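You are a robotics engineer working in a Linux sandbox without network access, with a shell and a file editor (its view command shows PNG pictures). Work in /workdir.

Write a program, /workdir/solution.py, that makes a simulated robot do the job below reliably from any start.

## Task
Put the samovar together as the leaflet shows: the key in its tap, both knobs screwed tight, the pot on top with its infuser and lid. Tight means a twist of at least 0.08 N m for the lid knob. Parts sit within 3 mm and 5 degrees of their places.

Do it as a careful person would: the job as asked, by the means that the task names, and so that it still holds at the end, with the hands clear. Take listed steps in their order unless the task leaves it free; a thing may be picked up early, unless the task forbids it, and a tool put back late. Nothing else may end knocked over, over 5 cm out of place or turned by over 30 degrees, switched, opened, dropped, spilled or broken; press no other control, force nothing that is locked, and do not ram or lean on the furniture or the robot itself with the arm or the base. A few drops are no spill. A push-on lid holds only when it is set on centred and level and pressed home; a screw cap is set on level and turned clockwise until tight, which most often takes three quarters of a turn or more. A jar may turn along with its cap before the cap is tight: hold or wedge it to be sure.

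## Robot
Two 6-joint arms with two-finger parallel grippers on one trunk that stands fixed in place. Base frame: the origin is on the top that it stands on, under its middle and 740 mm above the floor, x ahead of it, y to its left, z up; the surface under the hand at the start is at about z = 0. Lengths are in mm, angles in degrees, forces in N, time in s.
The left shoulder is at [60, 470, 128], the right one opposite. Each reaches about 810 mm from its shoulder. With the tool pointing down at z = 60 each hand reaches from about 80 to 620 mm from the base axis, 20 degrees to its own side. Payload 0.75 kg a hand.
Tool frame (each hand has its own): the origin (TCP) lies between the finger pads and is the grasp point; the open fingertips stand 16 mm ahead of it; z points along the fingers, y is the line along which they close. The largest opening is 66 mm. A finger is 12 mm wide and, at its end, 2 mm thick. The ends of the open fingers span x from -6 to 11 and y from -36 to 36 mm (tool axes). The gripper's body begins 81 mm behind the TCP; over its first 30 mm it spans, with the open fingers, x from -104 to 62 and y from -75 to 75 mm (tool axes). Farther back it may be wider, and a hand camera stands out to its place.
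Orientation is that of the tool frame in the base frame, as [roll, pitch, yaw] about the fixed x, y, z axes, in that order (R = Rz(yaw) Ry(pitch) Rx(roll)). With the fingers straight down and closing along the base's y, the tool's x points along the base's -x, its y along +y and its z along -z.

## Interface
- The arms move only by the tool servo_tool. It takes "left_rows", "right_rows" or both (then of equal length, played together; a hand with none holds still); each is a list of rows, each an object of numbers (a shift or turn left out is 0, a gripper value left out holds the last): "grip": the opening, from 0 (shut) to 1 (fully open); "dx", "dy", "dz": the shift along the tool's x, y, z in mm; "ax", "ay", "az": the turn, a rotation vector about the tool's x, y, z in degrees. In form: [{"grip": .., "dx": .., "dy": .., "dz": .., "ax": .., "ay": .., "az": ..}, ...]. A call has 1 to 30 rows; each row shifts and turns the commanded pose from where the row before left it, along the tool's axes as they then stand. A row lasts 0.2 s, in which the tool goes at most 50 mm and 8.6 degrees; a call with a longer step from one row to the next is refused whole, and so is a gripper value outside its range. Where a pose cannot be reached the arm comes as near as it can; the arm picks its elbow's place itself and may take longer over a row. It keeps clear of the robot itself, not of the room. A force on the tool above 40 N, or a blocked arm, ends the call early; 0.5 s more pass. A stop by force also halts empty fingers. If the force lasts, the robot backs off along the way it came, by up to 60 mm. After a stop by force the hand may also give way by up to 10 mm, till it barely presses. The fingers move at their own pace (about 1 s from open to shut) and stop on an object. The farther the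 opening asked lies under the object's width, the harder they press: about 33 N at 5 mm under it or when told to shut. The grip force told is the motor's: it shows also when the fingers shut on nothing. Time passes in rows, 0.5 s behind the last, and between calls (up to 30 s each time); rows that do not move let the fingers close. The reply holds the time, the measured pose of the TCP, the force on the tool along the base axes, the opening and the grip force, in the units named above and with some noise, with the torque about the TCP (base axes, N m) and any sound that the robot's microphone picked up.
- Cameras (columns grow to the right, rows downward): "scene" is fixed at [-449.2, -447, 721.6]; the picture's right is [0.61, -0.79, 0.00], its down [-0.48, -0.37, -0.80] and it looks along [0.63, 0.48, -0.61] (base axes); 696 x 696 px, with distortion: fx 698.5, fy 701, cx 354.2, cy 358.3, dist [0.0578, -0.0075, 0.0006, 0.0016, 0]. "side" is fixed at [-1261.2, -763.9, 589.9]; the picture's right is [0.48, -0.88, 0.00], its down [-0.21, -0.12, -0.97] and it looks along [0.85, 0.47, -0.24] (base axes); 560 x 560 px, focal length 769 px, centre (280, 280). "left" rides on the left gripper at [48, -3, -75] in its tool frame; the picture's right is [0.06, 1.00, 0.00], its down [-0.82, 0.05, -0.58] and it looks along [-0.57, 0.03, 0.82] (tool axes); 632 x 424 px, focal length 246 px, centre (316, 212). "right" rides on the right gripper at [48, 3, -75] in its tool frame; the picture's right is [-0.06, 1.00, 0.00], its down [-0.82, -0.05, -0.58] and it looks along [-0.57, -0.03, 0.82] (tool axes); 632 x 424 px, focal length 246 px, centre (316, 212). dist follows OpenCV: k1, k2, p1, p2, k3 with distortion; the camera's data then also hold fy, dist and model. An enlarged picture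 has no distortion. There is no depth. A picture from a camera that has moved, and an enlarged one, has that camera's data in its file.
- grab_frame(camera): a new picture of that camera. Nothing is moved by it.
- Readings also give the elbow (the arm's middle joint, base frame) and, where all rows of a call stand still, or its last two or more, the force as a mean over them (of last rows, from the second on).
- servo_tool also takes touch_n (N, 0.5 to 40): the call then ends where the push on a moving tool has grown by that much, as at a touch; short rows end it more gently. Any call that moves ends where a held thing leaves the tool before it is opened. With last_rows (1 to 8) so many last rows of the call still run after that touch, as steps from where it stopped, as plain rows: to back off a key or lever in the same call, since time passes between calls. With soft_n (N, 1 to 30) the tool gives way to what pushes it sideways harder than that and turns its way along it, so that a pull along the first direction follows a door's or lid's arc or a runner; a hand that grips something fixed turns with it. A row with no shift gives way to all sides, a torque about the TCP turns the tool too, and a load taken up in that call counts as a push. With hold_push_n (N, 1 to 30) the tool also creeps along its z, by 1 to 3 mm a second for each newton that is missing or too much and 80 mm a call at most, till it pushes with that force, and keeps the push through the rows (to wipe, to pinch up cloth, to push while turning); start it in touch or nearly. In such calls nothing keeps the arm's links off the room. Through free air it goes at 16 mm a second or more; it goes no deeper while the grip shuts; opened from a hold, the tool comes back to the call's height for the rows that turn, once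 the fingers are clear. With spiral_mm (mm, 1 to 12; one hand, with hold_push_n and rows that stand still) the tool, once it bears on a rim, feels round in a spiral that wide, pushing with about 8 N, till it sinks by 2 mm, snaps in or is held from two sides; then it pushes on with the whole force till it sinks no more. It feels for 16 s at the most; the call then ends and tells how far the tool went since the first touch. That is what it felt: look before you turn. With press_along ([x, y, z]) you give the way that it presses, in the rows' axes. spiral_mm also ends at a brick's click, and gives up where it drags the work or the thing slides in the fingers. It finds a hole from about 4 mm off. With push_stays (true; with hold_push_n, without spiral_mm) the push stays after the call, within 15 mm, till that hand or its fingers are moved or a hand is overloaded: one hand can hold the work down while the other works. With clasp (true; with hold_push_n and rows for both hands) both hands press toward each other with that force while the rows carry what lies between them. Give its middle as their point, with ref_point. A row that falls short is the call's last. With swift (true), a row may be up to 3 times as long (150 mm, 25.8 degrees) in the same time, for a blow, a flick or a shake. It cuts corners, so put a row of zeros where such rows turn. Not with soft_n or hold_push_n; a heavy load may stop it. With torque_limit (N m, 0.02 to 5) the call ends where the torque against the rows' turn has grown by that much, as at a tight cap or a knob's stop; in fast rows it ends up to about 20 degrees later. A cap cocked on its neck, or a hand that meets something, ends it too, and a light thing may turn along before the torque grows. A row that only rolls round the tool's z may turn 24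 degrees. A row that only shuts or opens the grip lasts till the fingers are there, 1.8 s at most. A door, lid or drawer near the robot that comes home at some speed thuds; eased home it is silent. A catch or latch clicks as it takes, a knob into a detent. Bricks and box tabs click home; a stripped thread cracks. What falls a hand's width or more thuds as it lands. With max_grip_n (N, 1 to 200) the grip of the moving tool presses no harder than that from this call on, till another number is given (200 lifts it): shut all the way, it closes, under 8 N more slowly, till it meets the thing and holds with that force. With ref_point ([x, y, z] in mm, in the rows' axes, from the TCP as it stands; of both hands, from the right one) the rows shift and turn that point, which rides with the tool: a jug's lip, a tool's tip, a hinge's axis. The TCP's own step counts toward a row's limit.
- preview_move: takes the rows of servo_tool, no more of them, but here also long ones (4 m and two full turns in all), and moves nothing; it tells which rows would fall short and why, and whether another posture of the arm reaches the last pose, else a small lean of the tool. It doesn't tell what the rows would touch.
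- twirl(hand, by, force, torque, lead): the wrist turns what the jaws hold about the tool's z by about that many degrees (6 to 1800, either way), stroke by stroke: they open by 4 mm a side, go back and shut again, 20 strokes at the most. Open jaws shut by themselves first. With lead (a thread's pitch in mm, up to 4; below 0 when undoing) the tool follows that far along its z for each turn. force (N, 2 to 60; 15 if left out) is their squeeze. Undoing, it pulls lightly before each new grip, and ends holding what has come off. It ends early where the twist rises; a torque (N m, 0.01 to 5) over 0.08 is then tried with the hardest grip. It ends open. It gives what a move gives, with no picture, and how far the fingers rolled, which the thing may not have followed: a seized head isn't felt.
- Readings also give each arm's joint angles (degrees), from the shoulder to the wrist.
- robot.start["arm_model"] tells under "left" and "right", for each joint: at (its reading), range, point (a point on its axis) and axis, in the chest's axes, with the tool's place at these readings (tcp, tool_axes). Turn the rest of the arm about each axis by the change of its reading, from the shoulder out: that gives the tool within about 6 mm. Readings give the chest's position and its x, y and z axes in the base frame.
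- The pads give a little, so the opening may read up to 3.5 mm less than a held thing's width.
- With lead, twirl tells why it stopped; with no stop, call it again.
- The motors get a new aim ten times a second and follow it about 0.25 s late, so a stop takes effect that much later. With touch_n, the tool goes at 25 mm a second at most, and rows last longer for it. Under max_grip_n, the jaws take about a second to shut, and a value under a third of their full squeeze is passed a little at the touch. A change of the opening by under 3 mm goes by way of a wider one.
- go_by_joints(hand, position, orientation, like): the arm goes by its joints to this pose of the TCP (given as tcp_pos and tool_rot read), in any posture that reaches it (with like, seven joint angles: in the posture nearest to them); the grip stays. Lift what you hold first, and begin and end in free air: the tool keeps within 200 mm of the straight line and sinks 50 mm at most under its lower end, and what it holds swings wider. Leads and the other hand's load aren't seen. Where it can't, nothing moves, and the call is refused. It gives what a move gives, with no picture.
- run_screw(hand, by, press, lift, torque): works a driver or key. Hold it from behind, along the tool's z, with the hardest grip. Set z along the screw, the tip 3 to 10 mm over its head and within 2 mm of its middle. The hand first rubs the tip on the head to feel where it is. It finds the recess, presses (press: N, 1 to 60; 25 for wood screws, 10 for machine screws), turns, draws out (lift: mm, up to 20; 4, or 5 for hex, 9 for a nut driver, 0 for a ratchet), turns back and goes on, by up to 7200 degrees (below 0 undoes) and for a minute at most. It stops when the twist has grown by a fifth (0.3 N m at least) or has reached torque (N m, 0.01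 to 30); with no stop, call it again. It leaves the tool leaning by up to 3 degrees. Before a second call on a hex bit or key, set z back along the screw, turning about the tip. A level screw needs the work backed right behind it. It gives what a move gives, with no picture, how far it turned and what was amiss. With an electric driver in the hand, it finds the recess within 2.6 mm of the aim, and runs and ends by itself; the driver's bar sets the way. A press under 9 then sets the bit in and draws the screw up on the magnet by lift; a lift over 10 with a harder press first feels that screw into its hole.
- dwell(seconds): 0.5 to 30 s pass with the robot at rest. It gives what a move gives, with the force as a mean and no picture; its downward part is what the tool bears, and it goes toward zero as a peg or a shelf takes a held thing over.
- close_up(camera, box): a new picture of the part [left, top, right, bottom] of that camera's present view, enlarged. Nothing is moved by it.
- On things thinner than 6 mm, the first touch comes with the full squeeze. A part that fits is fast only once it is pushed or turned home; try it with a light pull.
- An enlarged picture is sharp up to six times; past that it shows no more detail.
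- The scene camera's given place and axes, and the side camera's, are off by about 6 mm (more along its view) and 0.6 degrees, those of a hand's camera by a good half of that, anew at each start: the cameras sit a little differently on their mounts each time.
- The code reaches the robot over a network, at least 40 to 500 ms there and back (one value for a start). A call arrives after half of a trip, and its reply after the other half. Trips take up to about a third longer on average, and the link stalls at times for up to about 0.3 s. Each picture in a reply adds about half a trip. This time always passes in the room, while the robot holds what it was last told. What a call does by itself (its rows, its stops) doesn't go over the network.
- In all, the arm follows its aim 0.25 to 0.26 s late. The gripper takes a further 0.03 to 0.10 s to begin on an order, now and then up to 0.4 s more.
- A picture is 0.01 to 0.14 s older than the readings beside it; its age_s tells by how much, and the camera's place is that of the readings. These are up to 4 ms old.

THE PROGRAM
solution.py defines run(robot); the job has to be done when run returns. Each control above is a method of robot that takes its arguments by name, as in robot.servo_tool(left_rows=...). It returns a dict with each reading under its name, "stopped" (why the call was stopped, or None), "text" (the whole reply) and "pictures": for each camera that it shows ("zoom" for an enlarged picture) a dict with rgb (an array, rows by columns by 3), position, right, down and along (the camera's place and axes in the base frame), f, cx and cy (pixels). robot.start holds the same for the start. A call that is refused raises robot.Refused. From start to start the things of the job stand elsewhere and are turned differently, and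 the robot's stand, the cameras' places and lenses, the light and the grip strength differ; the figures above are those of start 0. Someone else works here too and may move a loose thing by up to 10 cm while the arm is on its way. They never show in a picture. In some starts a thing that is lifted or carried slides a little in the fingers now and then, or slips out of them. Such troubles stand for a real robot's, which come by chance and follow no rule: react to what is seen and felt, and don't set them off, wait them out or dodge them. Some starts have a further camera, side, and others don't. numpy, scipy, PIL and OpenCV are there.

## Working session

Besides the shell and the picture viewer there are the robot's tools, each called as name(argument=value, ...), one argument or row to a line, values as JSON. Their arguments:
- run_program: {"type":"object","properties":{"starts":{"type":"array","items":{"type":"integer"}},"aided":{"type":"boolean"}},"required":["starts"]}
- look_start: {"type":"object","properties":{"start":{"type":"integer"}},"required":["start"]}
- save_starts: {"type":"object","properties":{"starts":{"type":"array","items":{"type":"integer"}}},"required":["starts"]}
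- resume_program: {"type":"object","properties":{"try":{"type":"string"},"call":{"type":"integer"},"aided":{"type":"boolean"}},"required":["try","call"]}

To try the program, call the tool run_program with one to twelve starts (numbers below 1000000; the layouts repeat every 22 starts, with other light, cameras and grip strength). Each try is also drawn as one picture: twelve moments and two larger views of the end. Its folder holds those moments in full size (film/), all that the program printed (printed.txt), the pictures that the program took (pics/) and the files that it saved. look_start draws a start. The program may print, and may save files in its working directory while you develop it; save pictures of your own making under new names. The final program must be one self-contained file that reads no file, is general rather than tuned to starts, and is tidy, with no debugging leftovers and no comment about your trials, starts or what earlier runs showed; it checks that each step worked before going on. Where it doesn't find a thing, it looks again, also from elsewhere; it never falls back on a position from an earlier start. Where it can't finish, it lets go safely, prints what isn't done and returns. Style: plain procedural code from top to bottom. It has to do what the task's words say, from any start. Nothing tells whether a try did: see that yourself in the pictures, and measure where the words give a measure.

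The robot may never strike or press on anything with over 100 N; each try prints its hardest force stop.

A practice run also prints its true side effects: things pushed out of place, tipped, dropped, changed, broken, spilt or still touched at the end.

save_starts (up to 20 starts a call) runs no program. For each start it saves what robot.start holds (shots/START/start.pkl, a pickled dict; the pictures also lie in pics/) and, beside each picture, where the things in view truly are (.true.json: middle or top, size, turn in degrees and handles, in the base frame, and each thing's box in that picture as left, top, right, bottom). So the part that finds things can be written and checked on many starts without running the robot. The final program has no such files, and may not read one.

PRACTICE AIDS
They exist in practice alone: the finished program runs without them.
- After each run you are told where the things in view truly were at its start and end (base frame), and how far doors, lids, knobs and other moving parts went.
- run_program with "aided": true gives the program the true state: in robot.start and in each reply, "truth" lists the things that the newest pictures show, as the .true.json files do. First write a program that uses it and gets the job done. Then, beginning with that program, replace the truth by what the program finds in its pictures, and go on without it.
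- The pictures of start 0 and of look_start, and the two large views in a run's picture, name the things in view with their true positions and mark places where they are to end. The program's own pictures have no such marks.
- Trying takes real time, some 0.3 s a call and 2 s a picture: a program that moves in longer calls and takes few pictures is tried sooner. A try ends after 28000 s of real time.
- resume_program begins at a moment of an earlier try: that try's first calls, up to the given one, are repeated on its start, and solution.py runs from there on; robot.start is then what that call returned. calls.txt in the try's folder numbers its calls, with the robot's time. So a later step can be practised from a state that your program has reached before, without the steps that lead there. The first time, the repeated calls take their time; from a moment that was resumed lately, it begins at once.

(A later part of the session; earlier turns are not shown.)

```bash
cd /workdir && cat p/6_moving.py p/2_parts.py
```

```text
# ---------------------------------------------------------------- keeping clear

FULL_GAP = 66.3
# Upright cylinders round the trunk, and the fence that keeps the hands off the standing leaflet.
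TRUNK = [(0, 0, 55, 0, 60), (0, 0, 42, 60, 120), (-25, 0, 40, 120, 250), (-75, 0, 55, 250, 800)]
FENCE_X, FENCE_SLOPE, FENCE_TOP = 365, 0.35, 280
UNSEEN = (250, 0, 150, 0, 190)  # the middle of the table is kept clear of till the samovar has been found


def finger_points(gap):
    sections = [(z, -1.4 - 0.36 * (16 - z), 8.2 + 0.2 * (16 - z), 0.1 * (16 - z), 2.4 + 0.43 * (16 - z))
                for z in (16, 8, 0, -10, -22, -35, -50, -65)]
    return np.array([(x, side * (gap / 2 + y), z) for z, x0, x1, y0, y1 in sections
                     for x in (x0, (x0 + x1) / 2, x1) for y in (y0, y1) for side in (1, -1)])


HAND_POINTS = np.array([(x, y, z) for x in (-45, -10, 30, 62) for y in (-75, -38, 0, 38, 75) for z in (-81, -125)]
                       + [(x, y, z) for x in (-104, -75) for y in (-35, 0, 35) for z in (-81, -125)]
                       + [(x, y, -66) for x in (40, 60) for y in (-12, 12)], float)


def link_points(frames):
    """Middles of balls, 40 mm in radius, that cover the upper arm, the forearm and the wrist."""
    shoulder, elbow, wrist, tool = [frames[i][:3, 3] for i in (1, 2, 4, 5)]
    return np.r_[np.linspace(shoulder, elbow, 7), np.linspace(elbow, wrist, 7)[1:], [0.7 * wrist + 0.3 * tool]]


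def bulk_at(name, T):
    if lean(T) > FALLEN:
        corners, middle = moved(T, corners_of(name)), moved(T, middle_of(name)[0])[:2]
        return [(*middle, np.linalg.norm(corners[:, :2] - middle, axis=1).max(), *np.sort(corners[:, 2])[[0, -1]])]
    return [(*moved(T, (x, y, foot))[:2], r, T[2, 3] + foot, T[2, 3] + top)
            for x, y, r, foot, top in PARTS[name]['bulk']]


def obstacles(cell, hand, but=()):
    """Upright cylinders round all that a hand has to avoid."""
    found = TRUNK + [(*cell[h]['shoulder'][:2], 90, 0, 130) for h in HANDS]
    for name in parts_known(cell):
        if name not in but and not rides_on(cell, name, hand):
            found += bulk_at(name, where(cell, name))
    if 'body' not in cell['pose']:
        found.append(UNSEEN)
    other = cell[OTHER[hand]]
    frames = arm_frames(other, other['joints'])
    found += [(x, y, 50, z - 50, z + 50) for x, y, z in link_points(frames)[3:]]
    points = moved(frames[-1], np.r_[HAND_POINTS[::3], finger_points(other['gap'])[::12]])
    return np.array(found + [(x, y, 28, z - 28, z + 28) for x, y, z in points])


def room_round(points, cylinders):
    """Least distance from the points to the cylinders, the table and the fence."""
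    x, y, z = points.T[:, :, None]
    aside = np.hypot(x - cylinders[:, 0], y - cylinders[:, 1]) - cylinders[:, 2]
    above = np.maximum(cylinders[:, 3] - z, z - cylinders[:, 4])
    apart = np.hypot(np.maximum(aside, 0), np.maximum(above, 0)) + np.minimum(np.maximum(aside, above), 0)
    fence = np.max([FENCE_X + FENCE_SLOPE * z - x, z - FENCE_TOP, -y], 0)
    return min(apart.min(initial=1e3), z.min() - TRAY_FLOOR, fence.min())


def held_points(cell, hand):
    """Points round what the hand holds, in the tool's frame."""
    rings = [moved(cell['pose'][name], ring(r, z, 16) + (x, y, 0))
             for name in parts_known(cell) if cell['parent'][name] == hand
             for x, y, r, foot, top in PARTS[name]['bulk'] for z in (foot, top)]
    return np.vstack([np.zeros((0, 3)), *rings])


def joints_for(cell, hand, T):
    """The joint readings at which the tool truly is at T."""
    return arm_joints(cell[hand], inv(cell['pose'][hand + ' stand']) @ T) - cell[hand]['error']


def ease(cell, hand, joints):
    """How far, in degrees, a posture is from the joints' limits and from where the waist must swing."""
    reach = LINKS[1] * np.sin(np.radians(joints[1])) + LINKS[2] * np.sin(np.radians(joints[1] + joints[2]))
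    return min((joints - LOWEST).min(), (HIGHEST - joints).min(), (reach - 65) / 3)


def room(cell, hand, joints, points, cylinders):
    """Clearance of the arm, the hand and further points that ride with the tool."""
    frames = [cell['pose'][hand + ' stand'] @ frame for frame in arm_frames(cell[hand], joints + cell[hand]['error'])]
    links, body = link_points(frames), moved(frames[-1], np.r_[HAND_POINTS, points])
    own = (np.linalg.norm(body[:, None] - links[:5], axis=2) - (82, 70, 60, 55, 55)).min()
    foot = np.linalg.norm(arm_frames(cell[hand], joints)[-1][:2, 3] - cell[hand]['shoulder'][:2]) - 106
    return min(room_round(body, cylinders), room_round(links[5:], cylinders) - 40, own, foot)


# ---------------------------------------------------------------- moving

SLACK = np.array([0.15, 1.0, 0.4, 0.15, 0.2, 0.15])  # what a joint's command loses where it turns back


def note_reply(cell, reply):
    cell['reply'] = reply
    for hand in HANDS:
        note_joints(cell, hand, read_tool(reply, hand))
        cell[hand]['gap'] = reply[hand + '_finger_gap']


def drive(cell, hand, postures, **options):
    """Commands the arm through these joint readings, one a row; True if a torque limit ended it."""
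    arm = cell[hand]
    for first in range(0, len(postures), 30):
        rows, command = [], arm['command']
        for joints in postures[first:first + 30]:
            T = arm_frames(arm, joints)[-1]
            rows.append(dict(zip(('dx', 'dy', 'dz', 'ax', 'ay', 'az'), between(command, T).tolist())))
            arm['way'] = np.clip(arm['way'] + 2 * (joints - arm_joints(arm, command)) / SLACK, -1, 1)
            command = T
        reply = cell['robot'].servo_tool(**{hand + '_rows': rows}, **options)
        note_reply(cell, reply)
        arm['command'] = command
        if reply['stopped'] or 'out of reach' in reply['text']:
            arm['command'] = read_tool(reply, hand)
            if 'torque_limit' in options and 'torque' in (reply['stopped'] or ''):
                return True
            if reply['stopped'] or np.linalg.norm(between(arm['command'], arm_frames(arm, postures[-1])[-1])) > 15:
                raise RuntimeError(reply['stopped'] or 'a pose was out of reach')
            break
    return False


def set_gap(cell, hand, gap):
    rows = [dict(grip=float(np.clip(gap / FULL_GAP, 0, 1))), {}]
    note_reply(cell, cell['robot'].servo_tool(**{hand + '_rows': rows}))


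def paced(arm, corners, speed):
    """Postures, one a row, along straight stretches in joint space, easing in and out."""
    fine = np.vstack([np.linspace(a, b, 30) for a, b in zip(corners, corners[1:])])
    tools = [arm_frames(arm, joints)[-1] for joints in fine]
    steps = np.array([between(A, B) for A, B in zip(tools, tools[1:])])
    cost = np.max([np.linalg.norm(steps[:, :3], axis=1) / speed, np.linalg.norm(steps[:, 3:], axis=1) / 7,
                   abs(np.diff(fine, axis=0)).max(1) / 9], 0)
    done = np.r_[0, np.cumsum(cost + 1e-9)]
    count = int(done[-1]) + 4
    pace = np.minimum(np.minimum(np.arange(count) + 1, count - np.arange(count)), 3)
    marks = np.cumsum(pace) / pace.sum() * done[-1]
    return list(np.array([np.interp(marks, done, column) for column in fine.T]).T)


def find_route(cell, hand, goal):
    """The shortest chain of clear stretches in joint space to a tool pose, by way of raised and random postures."""
    arm, cylinders, rng = cell[hand], obstacles(cell, hand), np.random.default_rng(0)
    points = np.r_[finger_points(arm['gap']), held_points(cell, hand)]
    ends = arm['joints'], joints_for(cell, hand, goal)
    end_room = [room(cell, hand, joints, points, cylinders) for joints in ends]

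    def is_free(joints):
        wanted = min([22] + [space - 2 + abs(joints - end).max() for space, end in zip(end_room, ends)])
        return room(cell, hand, joints, points, cylinders) >= wanted

    @cache
    def is_clear(a, b):
        return all(map(is_free, np.linspace(nodes[a], nodes[b], int(abs(nodes[b] - nodes[a]).max() / 2.5) + 2)[1:]))

    nodes = [joints_for(cell, hand, pose((0, 0, up)) @ T) for up in (20, 40, 80, 130, 200)
             for T in (where(cell, hand), goal)]
    nodes += list(np.linspace(*ends, 300) + rng.normal(0, 1, (300, 6)) * (20, 25, 25, 15, 25, 15))
    nodes = np.array([*ends, *(joints for joints in nodes if ease(cell, hand, joints) > -3 and is_free(joints))])
    lengths = np.linalg.norm((nodes[:, None] - nodes) * (2, 2, 2, 1, 1, 0.5), axis=2) + 15
    for _ in range(1500):
        before, chain = dijkstra(lengths, indices=0, return_predecessors=True)[1], [1]
        while chain[0] > 0:
            chain.insert(0, before[chain[0]])
        if chain[0] < 0:
            break
        blocked = next((stretch for stretch in zip(chain, chain[1:]) if not is_clear(*stretch)), None)
        if blocked is None:
            return nodes[chain]
        lengths[blocked] = np.inf
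    raise RuntimeError('no clear way')


def travel(cell, hand, goal):
    """Goes to a tool pose through free air, more slowly with a load."""
    arm, route = cell[hand], find_route(cell, hand, goal)
    route[0] = arm_joints(arm, arm['command'])
    drive(cell, hand, paced(arm, route, 25 if len(held_points(cell, hand)) else 40) + [route[-1]] * 3)


def slack_for(arm, step):
    """What must be added to a step of the joints' commands to overcome their friction."""
    return SLACK / 2 * (np.sign(step) - arm['way']) * np.minimum(abs(step) / 0.2, 1)


def glide(cell, hand, goal, speed=8):
    """Goes straight toward a tool pose as far as the arm reaches, keeping the command's lead over the joints."""
    arm, T = cell[hand], where(cell, hand)
    twist = between(T, goal)
    count = int(max(np.linalg.norm(twist[:3]) / speed, np.linalg.norm(twist[3:]) / 3)) + 1
    path = [joints_for(cell, hand, twisted(T, twist * (k + 1) / count)) for k in range(count)]
    least = min(ease(cell, hand, arm['joints']) - 1, -3)
    path = list(takewhile(lambda joints: ease(cell, hand, joints) > least, path)) or [arm['joints']]
    lead = arm_joints(arm, arm['command']) - arm['joints'] + slack_for(arm, path[-1] - arm['joints'])
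    drive(cell, hand, [joints + lead for joints in path + path[-1:] * 2])


def steer(cell, hand, miss, point):
    """One small step that moves a frame riding with the tool by a twist, sparing joints that would turn back."""
    arm = cell[hand]
    weight = np.array([1, 1, 1, 1.5, 1.5, 1.2])
    slopes = weight[:, None] * (adjoint(inv(point)) @ arm_slopes(arm_frames(arm, arm['joints'] + arm['error'])))
    damping = np.full(6, 0.3)
    for _ in range(2):
        step = np.linalg.solve(slopes.T @ slopes + np.diag(damping), slopes.T @ (weight * miss))
        damping = 0.3 + 3 * (SLACK * (np.sign(step) - arm['way'])) ** 2
    step, before = step * (abs(step) > 0.025), arm['joints']
    drive(cell, hand, [arm_joints(arm, arm['command']) + np.clip(step + slack_for(arm, step), -2.5, 2.5)] * 3)
    arm['way'] = np.where((arm['joints'] - before) * np.sign(step) > 0.08, np.sign(step), arm['way'])


def settle(cell, hand, goal, point, within=0.6, along=1.5):
    """Steers till a frame riding with the tool is at the goal; along its z it may be farther off."""
    for _ in range(10):
        miss = between(where(cell, hand) @ point, goal)
        if np.hypot(*miss[:2]) < within and abs(miss[2]) < along and np.linalg.norm(miss[3:]) < 1.2:
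            return
        miss[2] -= np.clip(miss[2], -along / 2, along / 2)
        steer(cell, hand, 0.75 * miss, point)


def vantage(cell, hand, target, distance, sights, bearing=0, keep_off=()):
    """A free tool pose whose camera sees a point past the fingers, as near to the wishes as can be.

    sights are angles from straight down, the best first; bearing turns the view away from the arm's own line.
    """
    arm, cylinders = cell[hand], np.array([*obstacles(cell, hand), *keep_off])
    points = np.r_[finger_points(FULL_GAP), held_points(cell, hand)]
    outward = np.degrees(np.arctan2(*(np.asarray(target) - arm['shoulder'])[1::-1]))
    best, best_merit = None, -np.inf
    for rank, sight in enumerate(sights):
        for aside in range(-90, 91, 15):
            for farther in (0, 30, 60):
                spot_in_tool = arm['mount'][:3, 3] + (distance + farther) * rot((0, -12, 0))[:, 2]
                T = pointing(target, outward + bearing + aside, sight - 12) @ pose(-spot_in_tool)
                joints = joints_for(cell, hand, T)
                margin = min(ease(cell, hand, joints) - 2, room(cell, hand, joints, points, cylinders) - 25)
                merit = min(margin, 10) - 4 * rank - abs(aside) / 6 - farther / 6
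                if margin > 0 and merit > best_merit:
                    best, best_merit = T, merit
    return best


def park(cell, hand):
    goal = pointing((210, 300 * SIDE[hand], 260), -48 * SIDE[hand], 0)
    if abs(joints_for(cell, hand, goal) - cell[hand]['joints']).max() > 4:
        travel(cell, hand, goal)


# ---------------------------------------------------------------- shapes of the parts

def lathe(profile, at=(0, 0, 0), turn=(0, 0, 0), weight=1.0):
    """Solid of revolution from (radius, height) corners; a third number weights a visible crease."""
    rows = np.array([(*corner, 0)[:3] for corner in profile], float)
    return dict(profile=rows[:, :2], crease=rows[:, 2], frame=pose(at, turn), weight=weight)


def block(corners, weight=1.0):
    """Convex solid; with weight 0 it only hides what lies behind it."""
    hull = ConvexHull(corners)
    ridges = [(face[k - 1], face[k - 2], f, g) for f, face in enumerate(hull.simplices)
              for k, g in enumerate(hull.neighbors[f]) if g > f]
    return dict(corners=hull.points, planes=hull.equations, ridges=ridges, frame=pose(), weight=weight)


def tube(path):
    """Bent tube through (x, z, radius) points."""
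    return [lathe([(r0, 0), (r1, np.hypot(x1 - x0, z1 - z0))], (x0, 0, z0),
                  (0, np.degrees(np.arctan2(x1 - x0, z1 - z0)), 0))
            for (x0, z0, r0), (x1, z1, r1) in zip(path, path[1:])]


def finger_edges(gap):
    """The sharp edges by which a hand camera sees its own fingers."""
    lines = np.array([[(-1.4, -0.1, 16.0), (8.2, -0.1, 16.1)], [(-1.4, -0.1, 16.0), (-19.9, 5.0, -35)],
                      [(8.2, 2.4, 16.1), (15.55, 17.75, -20)]]) + (0, gap / 2, 0)
    return [dict(lines=np.r_[lines, lines * (1, -1, 1)], frame=pose(), weight=1.0)]


def hand_solids(gap):
    tip = [(x, y, 17) for x in (-2, 9) for y in (-0.6, 3)] + [(x, y, -75) for x in (-34, 27) for y in (8, 42)]
    heel = [(x, y, z) for x, z in ((15, -40), (27, -50), (33, -75), (0, -75)) for y in (6, 45)]
    body = [(x, y, z) for x in (-104, 35) for y in (-75, 75) for z in (-81, -200)]
    return [block(body, 0)] + [block((np.array(corners) + (0, gap / 2, 0)) * (1, side, 1), 0)
                               for corners in (tip, heel) for side in (1, -1)]


HANDLE = [(0, -21.7), (5.5, -21.7), (7.7, -19.3), (7.7, 19.3), (5.5, 21.7), (0, 21.7)]
STUD = [(0, 10), (2.2, 10), (2.2, 18.7), (1.4, 19.5, .5), (0, 19.5)]
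BLADE = [(6.1, 32.75), (15.8, 38.5), (15.8, 50.6), (1.5, 58.5)]
HOLDER = lathe([(0, -4), (11.9, -4), (11.9, 20.8, .5), (10.9, 21.8, .5), (0, 21.8)])
KNOB = dict(
    shape=[lathe([(0, 0), (7.8, 0), (7.8, 10.7, .3), (11, 14.9, .3), (11, 24.7, .5), (8, 27.8, .5), (0, 27.8)])],
    bulk=[(0, 0, 11, 0, 28)], paint=[('dark', 6, 21)], size=11, symmetry=0,
    grip=(0, 0, 21), pad=(2, 0, 11), tilts=range(-45, 31, 5), support='lid', entry=9.3, play=0.2,
    lies=(84, 141, 180), rights=10, pinches=[((0, 0, 21), 22, range(35, 146, 5))])

# shape: solids for the cameras. bulk: upright cylinders (x, y, radius, foot, top) to keep clear of.
# paint: rings (colour, radius, height) inside the outline. size: radius of the main outline.
# symmetry: turn after which it looks the same, 0 if round. grip: the point held, pad: the same point
# in the tool's frame. seat: its place on the support. entry: height over the seat where they first meet.
# play: how far it can shift on its seat. within: how near the samovar's axis it is to end.
# lies: tilts about its x at which it rests after a fall. rights: tilt from which it drops back upright.
# propped: (tilt, roll) in which it may lean on another thing. pinches: (point, width, tilts) of grips when fallen.
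PARTS = {
    'body': dict(
        shape=[lathe([(0, 56.3), (38, 56.3), (64, 70.7), (73.9, 87.7), (78.3, 110.3), (79.3, 149.1), (79.7, 152.9),
                      (79.7, 163.7), (73, 175.1), (73, 177.4), (73.8, 183.2, .3), (69.2, 183.3, .5), (67.7, 181.2),
                      (67.7, 172.5, .5), (74.8, 161.3), (74.8, 111.4), (58, 71.3), (0, 71.3)]),
               lathe(HANDLE, (103.3, 0, 155.4), (90, 0, 0)), lathe(HANDLE, (-103.3, 0, 155.4), (90, 0, 0)),
               lathe([(0, 0), (10.9, 0), (10.9, 27), (0, 27)], (0, -115.5, 75.3), weight=2),
               lathe([(0, 74), (5.7, 74), (5.7, 100), (0, 100)], (0, 0, 90.3), (90, 0, 0), weight=2)],
        bulk=[(0, 0, 80, 0, 166), (0, 0, 75, 0, 183), (0, -95, 8, 81, 97), (0, -115.5, 11, 70, 102),
              (0, -140, 12, 55, 93)] + [(x, y, 14, 146, 164) for x in (-98, 98) for y in (-18, 0, 18)],
        paint=[('brass', 55, 150)], size=75, symmetry=360),
    'holder': dict(shape=[HOLDER], bulk=[(0, 0, 12, -4, 22)], size=14, symmetry=0),
    'tap': dict(
        shape=[lathe([(0, -30), (8, -30), (10.9, -27), (10.9, -1.2, .5), (10, 0, .5), (8, 0, .5), (6.5, -1.6, .5),
                      (5.8, -22), (0, -22)]),
               lathe([(0, -41), (5.7, -41), (5.7, -15), (0, -15)], (0, 0, -12), (90, 0, 0))],
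        bulk=[], size=11, symmetry=360, support='body', seat=(0, -115.5, 102.3)),
    'key': dict(
        shape=[lathe([(0, 0), (5, 0), (6, 22), (9.9, 22, .5), (9.9, 25, .5), (8.3, 26.6, .5), (0, 26.6)]),
               block([(side * x, y, z) for x, z in BLADE for side in (1, -1) for y in (-4, 4)])],
        bulk=[(0, 0, 6, 0, 22), (0, 0, 16, 22, 59)], paint=[('dark', 2, 46), ('dark', 2, 52)], size=12, symmetry=180,
        grip=(0, 0, 46), pad=(3, 0, 9), tilts=range(-20, 31, 5),
        support='tap', seat=(0, 0, -22), entry=22,
        lies=(99,), propped=[(60, 0), (80, 0), (118, 0), (75, 90), (108, 90)], rights=-1,
        pinches=[((0, 0, 46), 31.6, range(50, 111, 5)), ((0, 0, 23.5), 19.8, range(80, 121, 10))]),
    'lid': dict(
        shape=[lathe([(22.1, 0), (65.5, 0), (67.5, 2.4), (67.5, 7.5), (73.5, 7.5, .3), (73.5, 9, .5),
                      (72.4, 10.2, .5), (38, 10.2, .5), (29, 22.2, .5), (25, 22.2, .5), (25, 42.2, .5),
                      (24, 43.2, .5), (22, 43.2, .5), (22, 10, .3), (22.1, 0)]),
               lathe(STUD, (55.7, 0, 0), weight=2), lathe(STUD, (-55.7, 0, 0), weight=2),
               lathe([(0, 10), (6.9, 10, .5), (6.9, 16.3, .5), (3.8, 19.7, .5), (0, 19.7)], (0, -55.7, 0), weight=2)],
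        bulk=[(0, 0, 73.5, 0, 10), (0, 0, 33, 10, 20), (0, 0, 25, 20, 43), (0, -55.7, 7, 10, 20)],
        paint=[('brass', 48, 10), ('brass', 66, 10)], size=73, symmetry=360,
        grip=(0, 0, 35), pad=(3, 0, 8), tilts=range(0, 36, 5),
        support='body', seat=(0, 0, 176.3), entry=7.5, play=2, within=1.2,
        lies=(9,), rights=20, pinches=[((0, 0, 35), 50, range(0, 41, 5))]),
    'left knob': dict(KNOB, seat=(-55.7, 0, 10.2)),
    'right knob': dict(KNOB, seat=(55.7, 0, 10.2)),
    'crown': dict(
        shape=[lathe([(25.7, 0), (28.5, 0, .5), (28.5, 18.8), (39.1, 18.8), (40.9, 22.1, .5), (40.9, 38.7, .5),
                      (39.8, 39.7, .5), (38.8, 39.7, .5), (37.8, 38.7, .5), (37.8, 22.6), (25.7, 22.6, .5),
                      (25.7, 0, .5)])],
        bulk=[(0, 0, 28.5, 0, 19), (0, 0, 41, 19, 40)], paint=[('brass', 33, 27)], size=41, symmetry=0,
        grip=(0, 39.3, 33), pad=(3, 0, 9), tilts=range(0, 41, 5),
        support='lid', seat=(0, 0, 21.4), entry=22, play=0.7,
        lies=(18, 61, 90, 180), rights=88,
        pinches=[((0, 39.3, 33), 3.1, range(15, 51, 5)), ((0, 0, 9), 57, range(100, 146, 5))]),
    'pot': dict(
        shape=[lathe([(0, 0), (28.5, 0), (29.7, 2.7), (44, 34.7), (44.9, 47.3), (42.2, 58.1), (27.3, 71, .5),
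                      (27.3, 79.9, .3), (24.1, 79.9, .5), (24.1, 67.5), (40, 50), (25, 4), (0, 4)])]
        + tube([(40.6, 30.1, 9.5), (60.1, 41.75, 6.5), (63.25, 59.5, 5.5), (70.6, 70.75, 4.5)])
        + tube([(-40.6, 58, 4.3), (-60.75, 62, 4.3), (-68.75, 56, 4.3), (-68.9, 40, 4.3), (-59.5, 35.25, 4.5),
                (-42.5, 30.6, 4.4)]),
        bulk=[(0, 0, 30, 0, 15), (0, 0, 45, 15, 62), (0, 0, 27.3, 62, 80), (55, 0, 10, 25, 62), (68, 0, 8, 45, 76),
              (-52, 0, 8, 28, 66), (-66, 0, 8, 32, 66)],
        paint=[('white', 35, 64)], size=45, symmetry=360,
        grip=(0, 0, 77), pad=(3, 0, 12), tilts=range(10, 51, 5),
        support='crown', seat=(0, 0, 22.6), entry=17, play=2, within=1.5,
        lies=(66, -66, 95, -95), rights=15, pinches=[((0, 0, 77), 54.6, range(20, 71, 5))]),
    'infuser': dict(
        shape=[lathe([(0, 0), (21, 0), (23, 2.5), (23, 43.3), (27.2, 43.3), (27.2, 44.5, .5), (21.9, 44.5, .5),
                      (20.7, 43.2, .5), (20.7, 3, .3), (0, 3)])],
        bulk=[(0, 0, 23, 0, 43), (0, 0, 27.2, 43, 44.5)], paint=[('grey', 24.5, 44.5)], size=27, symmetry=0,
        grip=(0, 0, 44), pad=(3, 0, 5), tilts=range(10, 51, 5),
        support='pot', seat=(0, 0, 37.6), entry=43.3, play=1.1,
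        lies=(15, 83, 180), rights=20,
        pinches=[((0, 0, 44), 54.4, range(35, 91, 5)), ((0, 0, 8), 46, range(125, 146, 5))]),
    'pot lid': dict(
        shape=[lathe([(0, 0), (19, 0), (19, 6.5), (27.5, 6.5, .5), (27.5, 8.7, .5), (18, 12), (4.2, 15.5, .3),
                      (4.2, 18.5), (5, 18.5), (7.3, 21.5), (7.3, 30, .5), (4.6, 32.4, .5), (0, 32.4)])],
        bulk=[(0, 0, 19, 0, 6), (0, 0, 27.5, 6, 12), (0, 0, 7.3, 12, 33)],
        paint=[('white', 20, 11), ('blue', 3, 27)], size=27, symmetry=0,
        grip=(0, 0, 26), pad=(3, 0, 9), tilts=range(10, 51, 5),
        support='infuser', seat=(0, 0, 37.8), entry=6.5, play=1.7, within=2,
        lies=(20, 134), rights=65,
        pinches=[((0, 0, 26), 14.6, range(0, 51, 5)), ((0, 0, 7.6), 55, range(80, 136, 5))]),
}
TRAY_FLOOR, HOLDER_FLOOR = 4.2, 8.2
FALLEN = 25  # a part that leans more than this has to be stood up
THREAD = 3.0  # a knob stands this much over its seat before it is screwed down
HANDS = ('left', 'right')
SIDE = dict(left=1, right=-1)
OTHER = dict(left='right', right='left')
```

```bash
cd /workdir && cat p/5_seeing.py
```

```text
# ---------------------------------------------------------------- seeing

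GOOD_FIT, SURE_FIT = 0.34, 0.52  # shares of an outline that lie on edges


def photo(cell, hand, middle=None, radius=0):
    """A picture from a hand camera: the whole view, or a close-up of a ball (camera frame)."""
    if middle is None:
        picture = cell['robot'].grab_frame(camera=hand)['pictures'][hand]
    else:
        whole = cell['robot'].start['pictures'][hand]
        size = np.array(whole['rgb'].shape[1::-1])
        depth = max(middle[2], 30)
        share = radius * whole['f'] * max(np.linalg.norm(middle), 30) / depth ** 2 / (size[1] / 2)
        half = np.clip(share, 1 / 6, 1) * size / 2
        centre = np.clip(pixel(whole, middle), half, size - half)
        box = [int(round(v)) for v in (*(centre - half), *(centre + half))]
        picture = cell['robot'].close_up(camera=hand, box=box)['pictures']['zoom']
    note_joints(cell, hand, read_camera(picture) @ inv(cell[hand]['mount']))
    return picture


def in_holder(cell, name):
    """Whether a part is the key standing in its holder."""
    if name != 'key' or cell['parent'][name] is not None or lean(cell['pose'][name]) > FALLEN:
        return False
    return 'holder' not in cell['pose'] or bool(np.hypot(*between(where(cell, 'holder'), where(cell, name))[:2]) < 14)


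def shape_of(cell, name):
    return PARTS[name]['shape'] + [HOLDER] * in_holder(cell, name)


def screens_for(cell, hand, name):
    """The hands and the other parts, as (shape, pose) in a camera's frame."""
    view = inv(where(cell, hand + ' camera'))
    screens = [(hand_solids(cell[h]['gap']), view @ where(cell, h)) for h in HANDS]
    for other in parts_known(cell):
        if other != name and {other, name} not in ({'tap', 'body'}, {'key', 'holder'}):
            screens.append((shape_of(cell, other), view @ where(cell, other)))
    if name == 'tap':
        screens.append((PARTS['body']['shape'][:1], view @ where(cell, 'body')))
    return screens


def sight_doubt(T, middle, across, along, turn):
    """Covariance of a twist of T: across and along the line of sight to a point, and a turn about that point."""
    sight = unit(inv(T)[:3, 3] - middle)
    doubt = np.eye(6) * turn ** 2
    doubt[:3, :3] = across ** 2 * np.eye(3) + along ** 2 * np.outer(sight, sight)
    return adjoint(pose(middle)) @ doubt @ adjoint(pose(middle)).T


def middle_of(name):
    """Middle and radius of a ball round the main outline of a part."""
    radii, heights = PARTS[name]['shape'][0]['profile'].T
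    top = max([heights.max()] + [bulk[4] for bulk in PARTS[name]['bulk']])
    wide = max([radii.max()] + [np.hypot(x, y) + r for x, y, r, _, _ in PARTS[name]['bulk']])
    return np.array([0, 0, (heights.min() + top) / 2]), max(wide, (top - heights.min()) / 2)


def match_part(cell, hand, picture, name, search=None):
    """Fits a part where it is expected. Returns the share found and the arguments for learn."""
    T, slopes = relative(cell, hand + ' camera', name)
    middle = middle_of(name)[0]
    distance, vague = np.linalg.norm(moved(T, middle)), 0.15 / PARTS[name]['size']
    model = sight_doubt(T, middle, 0.15 + 0.001 * distance, distance * (0.002 + vague), 0.15 + np.degrees(vague))
    expected = slopes @ cell['doubt'] @ slopes.T + model
    twist, left, share = fit(picture, shape_of(cell, name), T, expected, screens_for(cell, hand, name), search)
    return share, (slopes, expected, twist, left)


def held_doubt(name, scale):
    """Covariance of a part's sliding and swinging about the point where it is held."""
    about = adjoint(pose(PARTS[name].get('grip', (0, 0, 0))))
    return scale ** 2 * about @ spread(1, 1, 1, 2, 2, 2 if PARTS[name]['symmetry'] else 0.01) @ about.T


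def share_visible(cell, hand, name):
    """How much of a part's outline a hand camera should see."""
    whole = cell['robot'].start['pictures'][hand]
    T = relative(cell, hand + ' camera', name)[0]
    shape = shape_of(cell, name)
    endless = dict(whole, rgb=np.broadcast_to(0, (4000, 4000, 3)), cx=2000, cy=2000)
    seen = outline(whole, shape, T, screens_for(cell, hand, name), 2)[2].sum()
    return seen / max(outline(endless, shape, T, (), 2)[2].sum(), 1)


def close_up(cell, hand, name):
    """A picture of a part, with room for the doubt about its place."""
    T, slopes = relative(cell, hand + ' camera', name)
    middle, radius = middle_of(name)
    stray = np.sqrt(np.trace((slopes @ cell['doubt'] @ slopes.T)[:3, :3]))
    return photo(cell, hand, moved(T, middle), max(radius + 2 * stray + 5, 55))


def look(cell, hand, name, enough=0.3):
    """Measures a part in a close-up: True if seen as expected, False if not there, None if out of sight."""
    visible = share_visible(cell, hand, name)
    if visible < enough:
        return None
    picture = close_up(cell, hand, name)
    share, finding = match_part(cell, hand, picture, name)
    if share < SURE_FIT and (visible > 0.4 or share < GOOD_FIT):
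        doubt = cell['doubt'].copy()
        loosen(cell, hand, PLAY)
        loosen(cell, name, held_doubt(name, 1.2) if name != 'body' else spread(1.2, 1.2, 0, 0, 0, 2))
        wider = match_part(cell, hand, picture, name)
        if wider[0] > share + 0.1:
            share, finding = wider
        else:
            cell['doubt'] = doubt
    if share > GOOD_FIT:
        learn(cell, *finding)
    return bool(share > GOOD_FIT)


def measure_load(cell, hand, name):
    """Measures the part in the hand; if it fits worse than before, it may have slid or swung. False if not seen."""
    loosen(cell, name, held_doubt(name, 0.3))
    picture, pad = close_up(cell, hand, name), np.array(PARTS[name]['pad'])
    T, doubt, up, trials = cell['pose'][name], cell['doubt'], where(cell, hand)[2, :3], []
    changes = [(pose(), 0), (pose(), 1.5), (pose(), 4)]
    changes += [(pose(pad, (0, swing, 0)) @ pose(-pad), 3) for swing in (-15, 15, -30, 30, -48, 48)]
    changes += [(pose(rise * up + (aside, 0, 0)), 3) for rise in (-8, 0, 7, 12, 17) for aside in (-6, 0, 6)]
    for change, slide in changes:
        cell['pose'][name], cell['doubt'] = change @ T, doubt.copy()
        loosen(cell, name, held_doubt(name, slide))
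        share, finding = match_part(cell, hand, picture, name)
        merit = share - 0.07 * (slide > 0) - 0.005 * slide - 0.0005 * np.linalg.norm(between(pose(), change))
        trials.append((merit, share, finding, cell['pose'][name], cell['doubt']))
        if trials[0][1] > cell['share'] - 0.05:
            break
    _, share, finding, cell['pose'][name], cell['doubt'] = max(trials, key=lambda trial: trial[0])
    if share > GOOD_FIT:
        learn(cell, *finding)
        cell['share'] = max(share, SURE_FIT + 0.02)
    return bool(share > GOOD_FIT)


def look_at_fingers(cell, hand):
    """Measures how the camera sits on the hand."""
    picture = photo(cell, hand, moved(inv(cell[hand]['mount']), (0, 0, -5)), 48)
    T, slopes = relative(cell, hand + ' camera', hand)
    expected = slopes @ cell['doubt'] @ slopes.T + spread(0.15, 0.1, 0.2, 0.2, 0.2, 0.2)
    twist, left, share = fit(picture, finger_edges(cell[hand]['gap']), T, expected, ())
    if share > 0.7:
        learn(cell, slopes, expected, twist, left)
    return share > 0.7


def colour_masks(picture):
    r, g, b = cv2.GaussianBlur(picture['rgb'], (0, 0), 0.8).astype(float).transpose(2, 0, 1) + 1
    most, least = np.max([r, g, b], 0), np.min([r, g, b], 0)
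    green = (g > 1.04 * r) & (g > 1.02 * b)
    return dict(green=green, brass=(b < 0.6 * g) & (g < 1.15 * r), blue=b > 1.1 * r,
                white=(least > 0.6 * most) & (most > 95) & ~green, grey=(least > 0.55 * most) & (g < 1.1 * r),
                dark=(most < 110) & (least > 0.5 * most) & (g < 1.1 * r))


def sample(image, at):
    size = np.array(image.shape[1::-1])
    column, row = np.moveaxis(np.clip(at, 0, size - 1).astype(int), -1, 0)
    return image[row, column]


def ring(radius, height, count=12):
    angle = np.arange(count) * 2 * np.pi / count
    return np.c_[radius * np.cos(angle), radius * np.sin(angle), np.full(count, height)]


def corners_of(name):
    """Points that span a part."""
    return np.vstack([moved(solid['frame'], np.vstack([ring(r, z, 24) for r, z in solid['profile']])
                            if 'profile' in solid else solid['corners']) for solid in PARTS[name]['shape']])


def resting(name, T, spot, corners):
    """The pose T shifted so that the part's middle is over a spot and the lowest of the corners level with it."""
    return pose(np.subtract(spot, (*moved(T, middle_of(name)[0])[:2], moved(T, corners)[:, 2].min()))) @ T


def ways_to_rest(cell, name):
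    """The poses over the table's origin to search for: upright and, once a part has been lost, fallen over."""
    poses = [pose((0, 0, dict(body=0, key=HOLDER_FLOOR).get(name, TRAY_FLOOR)))]
    if name in cell['lost']:
        corners = corners_of(name)
        for tilt, roll in [(tilt, 0) for tilt in PARTS[name]['lies']] + PARTS[name].get('propped', []):
            fallen = pose(turn=(tilt, 0, 0)) @ pose(turn=(0, 0, roll))
            poses += [resting(name, pose(turn=(0, 0, turn)) @ fallen, (0, 0, TRAY_FLOOR / 2), corners)
                      for turn in range(0, 360, 15 if 30 < abs(tilt) < 180 else 45)]
    return poses


def paint_share(picture, masks, name, T, shifts, free):
    """For a part at T (camera frame) with each of the shifts, the share of its paint that has the right colour."""
    shares = []
    for colour, radius, height in PARTS[name]['paint']:
        points = moved(T, shifts[:, None] + ring(radius, height))
        seen = sample(free, pixel(picture, points)) & (points[..., 2] > 30)
        shares.append((sample(masks[colour], pixel(picture, points)) & seen).sum(1) / np.maximum(seen.sum(1), 8))
    return shares


def edge_maps(picture):
    """For eight directions, how near each pixel is to an edge across that direction."""
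    smooth = cv2.GaussianBlur(reduced(picture, 1)['log'], (0, 0), 1)
    dx, dy = cv2.Sobel(smooth, -1, 1, 0) / 8, cv2.Sobel(smooth, -1, 0, 1) / 8
    slopes = np.array([np.linalg.norm(dx * np.cos(a) + dy * np.sin(a), axis=2) for a in np.arange(8) * np.pi / 8])
    maps = []
    for slope in slopes:
        edge = slope / (slope + 0.04) * (slope > 0.9 * slopes.max(0))
        near = cv2.GaussianBlur(cv2.dilate(edge.astype('f4'), np.ones((3, 3))), (0, 0), 1)
        maps.append(near - 0.7 * cv2.GaussianBlur(near, (0, 0), 6))
    return np.dstack(maps)


def edge_share(picture, maps, shape, T, screens, shifts):
    """How well the outline lies on edges when the shape is shifted by each of the shifts."""
    points, directions, weight = outline(picture, shape, T, screens, 3)
    normal = project_edges(picture, T, points, directions)[1]
    way = np.rint(np.arctan2(normal[:, 1], normal[:, 0]) * 8 / np.pi).astype(int) % 8
    near = sample(maps, pixel(picture, moved(T, shifts[:, None] + points)))
    return near[:, np.arange(len(way)), way] @ weight / (weight.sum() + 10)


def is_taken(cell, name, places):
    """Which places (x, y) on the table belong to the robot or to another part."""
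    taken = [((0, 0), 65)] + [(cell[hand]['shoulder'][:2], 65) for hand in HANDS]
    for other in parts_known(cell):
        if other != name and cell['parent'][other] is None and {other, name} != {'key', 'holder'}:
            apart = PARTS[other]['size'] + PARTS[name]['size'] * ('propped' not in PARTS[name])
            taken.append((moved(where(cell, other), middle_of(other)[0])[:2], 0.8 * apart))
    return np.any([np.linalg.norm(places - middle, axis=1) < radius for middle, radius in taken], 0)


def likely_poses(cell, hand, picture, name, squares):
    """Poses at which a picture may show the part on these 40 mm squares of the table, the likeliest first."""
    view, screens = inv(where(cell, hand + ' camera')), screens_for(cell, hand, name)
    rows, columns = np.indices(picture['rgb'].shape[:2])
    rays = np.c_[columns.ravel() - picture['cx'], rows.ravel() - picture['cy'], np.full(rows.size, picture['f'])]
    free = in_view(picture, rays * 150 / picture['f'], screens[HANDS.index(hand):][:1]).reshape(rows.shape)
    masks, maps, rests = colour_masks(picture), edge_maps(picture), ways_to_rest(cell, name)
    shape = PARTS[name]['shape']
    core = [solid for solid in shape if 'profile' in solid and not solid['frame'][:3, 3].any()]
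    core += [HOLDER] * (name == 'key' and 'holder' not in cell['pose'])
    grid = np.array([(x, y, 0) for x in np.arange(-19, 20, 2) for y in np.arange(-19, 20, 2)], float)
    found = []
    for x, y in squares:
        if np.linalg.norm(moved(view, (x, y, 0))) > 254 + 3 * PARTS[name]['size']:
            continue
        steps = grid[~is_taken(cell, name, grid[:, :2] + (x, y))]
        for rest in rests:
            T, shifts = view @ pose((x, y, 0)) @ rest, steps @ rest[:3, :3]
            shares = paint_share(picture, masks, name, T, shifts, free)
            solids, share = (shape, shares[0]) if lean(rest) else (core, np.min(shares, 0))
            good = share > 0.55
            if good.any():
                merit = edge_share(picture, maps, solids, T, screens, shifts[good]) * share[good]
                found.append((merit.max(), pose(steps[good][merit.argmax()] + (x, y, 0)) @ rest))
    return [T for merit, T in sorted(found, key=lambda item: -item[0]) if merit > 0.04]


def three_apart(poses, measure, least):
    """The first three poses that differ by at least so much in a measure."""
    kept = []
    for T in poses:
        if len(kept) < 3 and all(np.linalg.norm(measure(T) - measure(other)) > least for other in kept):
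            kept.append(T)
    return kept


def likely_headings(cell, hand, picture, name, search):
    """Turns of a part, its round core fitted first, at which the rest of it lies best on edges."""
    T, screens = relative(cell, hand + ' camera', name)[0], screens_for(cell, hand, name)
    shape = shape_of(cell, name)
    rest = [solid for solid in shape if 'profile' not in solid or solid['frame'][:3, 3].any()]
    core = [solid for solid in shape if all(solid is not other for other in rest)]
    if name != 'key':
        T = twisted(T, fit(picture, core, T, search, screens)[0])
    small = reduced(picture, 2)
    maps, turns = edge_maps(small), np.arange(0, PARTS[name]['symmetry'], 4)
    merit = np.array([edge_share(small, maps, rest, twisted(T, (0, 0, 0, 0, 0, turn)), screens + [(core, T)],
                                 np.zeros((1, 3)))[0] for turn in turns])
    merit[(merit < np.roll(merit, 1)) | (merit < np.roll(merit, -1))] = -1
    return turns[np.argsort(-merit)[:3]]


def suppose(cell, hand, name, guess):
    """Enters a guessed pose of a loose part, and returns how widely to search round it."""
    middle = middle_of(name)[0]
    set_thing(cell, name, None, guess, spread(40, 40, 0.3, 0.05, 0.05, 8 if PARTS[name]['symmetry'] else 0.01))
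    if lean(guess):
        level = adjoint(inv(guess) @ pose(moved(guess, middle)))
        set_thing(cell, name, None, guess, level @ spread(40, 40, 4, 8, 8, 8) @ level.T)
    elif name != 'body' and not in_holder(cell, name):
        loosen(cell, name, spread(0, 0, 5 if name == 'key' else 3, 0, 0, 0))
    turn = 7 if lean(guess) else 3
    T = relative(cell, hand + ' camera', name)[0]
    return sight_doubt(T, middle, 2.5, 0.04 * np.linalg.norm(moved(T, middle)), turn) + spread(0, 0, 0, 0, 0, 4)


def confirm(cell, hand, name, guess):
    """Takes a close-up of a likely pose, and keeps the part there if it fits well; in doubt, as upright."""
    middle, radius = middle_of(name)
    seen = moved(inv(where(cell, hand + ' camera')) @ guess, middle)
    picture, guesses = photo(cell, hand, seen, max(radius + 15, 55)), [guess]
    if name in cell['lost']:
        small = reduced(picture, max(picture['f'] / seen[2] / 1.6, 1))
        poses = likely_poses(cell, hand, small, name, [moved(guess, middle)[:2]]) + guesses
        guesses = [T for T in poses if not lean(T)][:1] + three_apart(filter(lean, poses), lambda T: T[:3, :3], 0.7)
    if PARTS[name]['symmetry'] and not lean(guesses[0]):
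        turns = likely_headings(cell, hand, picture, name, suppose(cell, hand, name, guesses[0]))
        guesses[:1] = [guesses[0] @ pose(turn=(0, 0, turn)) for turn in turns]
    trials = []
    for guess in guesses:
        share, finding = match_part(cell, hand, picture, name, suppose(cell, hand, name, guess))
        T = relative(cell, hand + ' camera', name)[0]
        length = outline(picture, shape_of(cell, name), T, screens_for(cell, hand, name))[2].sum()
        trials.append(((share - 0.3) * length, share, finding, guess))
    trials.sort(key=lambda trial: -trial[0])
    _, share, finding, guess = next((t for t in trials if not lean(t[3]) and t[1] > trials[0][1] - 0.07), trials[0])
    suppose(cell, hand, name, guess)
    if share < (SURE_FIT if PARTS[name]['size'] < 20 else GOOD_FIT + 0.07) or share_visible(cell, hand, name) < 0.6:
        forget(cell, name)
        return False
    learn(cell, *finding)
    if name != 'body' and not in_holder(cell, name):
        rest_on_floor(cell, hand, picture, name)
    return True


def rest_on_floor(cell, hand, picture, name):
    """Tells by the colour round a part whether it rests on a tray or on the table."""
    T, slopes = locate(cell, name)
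    corners = moved(T, corners_of(name))
    foot = corners[corners[:, 2].argmin()]
    points = ring(PARTS[name]['size'] + 5, foot[2], 36) + moved(T, middle_of(name)[0]) * (1, 1, 0)
    points = moved(inv(where(cell, hand + ' camera')), points)
    points = points[in_view(picture, points, screens_for(cell, hand, None))]
    green = sample(colour_masks(picture)['green'], pixel(picture, points)).sum() / max(len(points), 1)
    slopes = (adjoint(pose(-foot) @ T) @ slopes)[2:3]
    expected = slopes @ cell['doubt'] @ slopes.T + (0.3 if lean(T) < 2 else 1.5) ** 2
    learn(cell, slopes, expected, np.array([TRAY_FLOOR * (green > 0.3) - foot[2]]), np.zeros((1, 1)))


def note_bare(cell, hand, picture):
    """Marks the points of the table that a picture shows to be bare, or under a tray."""
    points = moved(inv(where(cell, hand + ' camera')), FLOOR)
    seen = in_view(picture, points, screens_for(cell, hand, None)) & (np.linalg.norm(points, axis=1) < 520)
    cell['bare'][seen] = ~sample(colour_masks(picture)['green'], pixel(picture, points[seen]))


def forget(cell, name):
    del cell['pose'][name], cell['parent'][name]


def lose(cell, name):
    """Gives up the pose of a part that has gone or fallen, but keeps where to look first."""
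    cell['lost'][name] = where(cell, name)[:2, 3]
    forget(cell, name)
```

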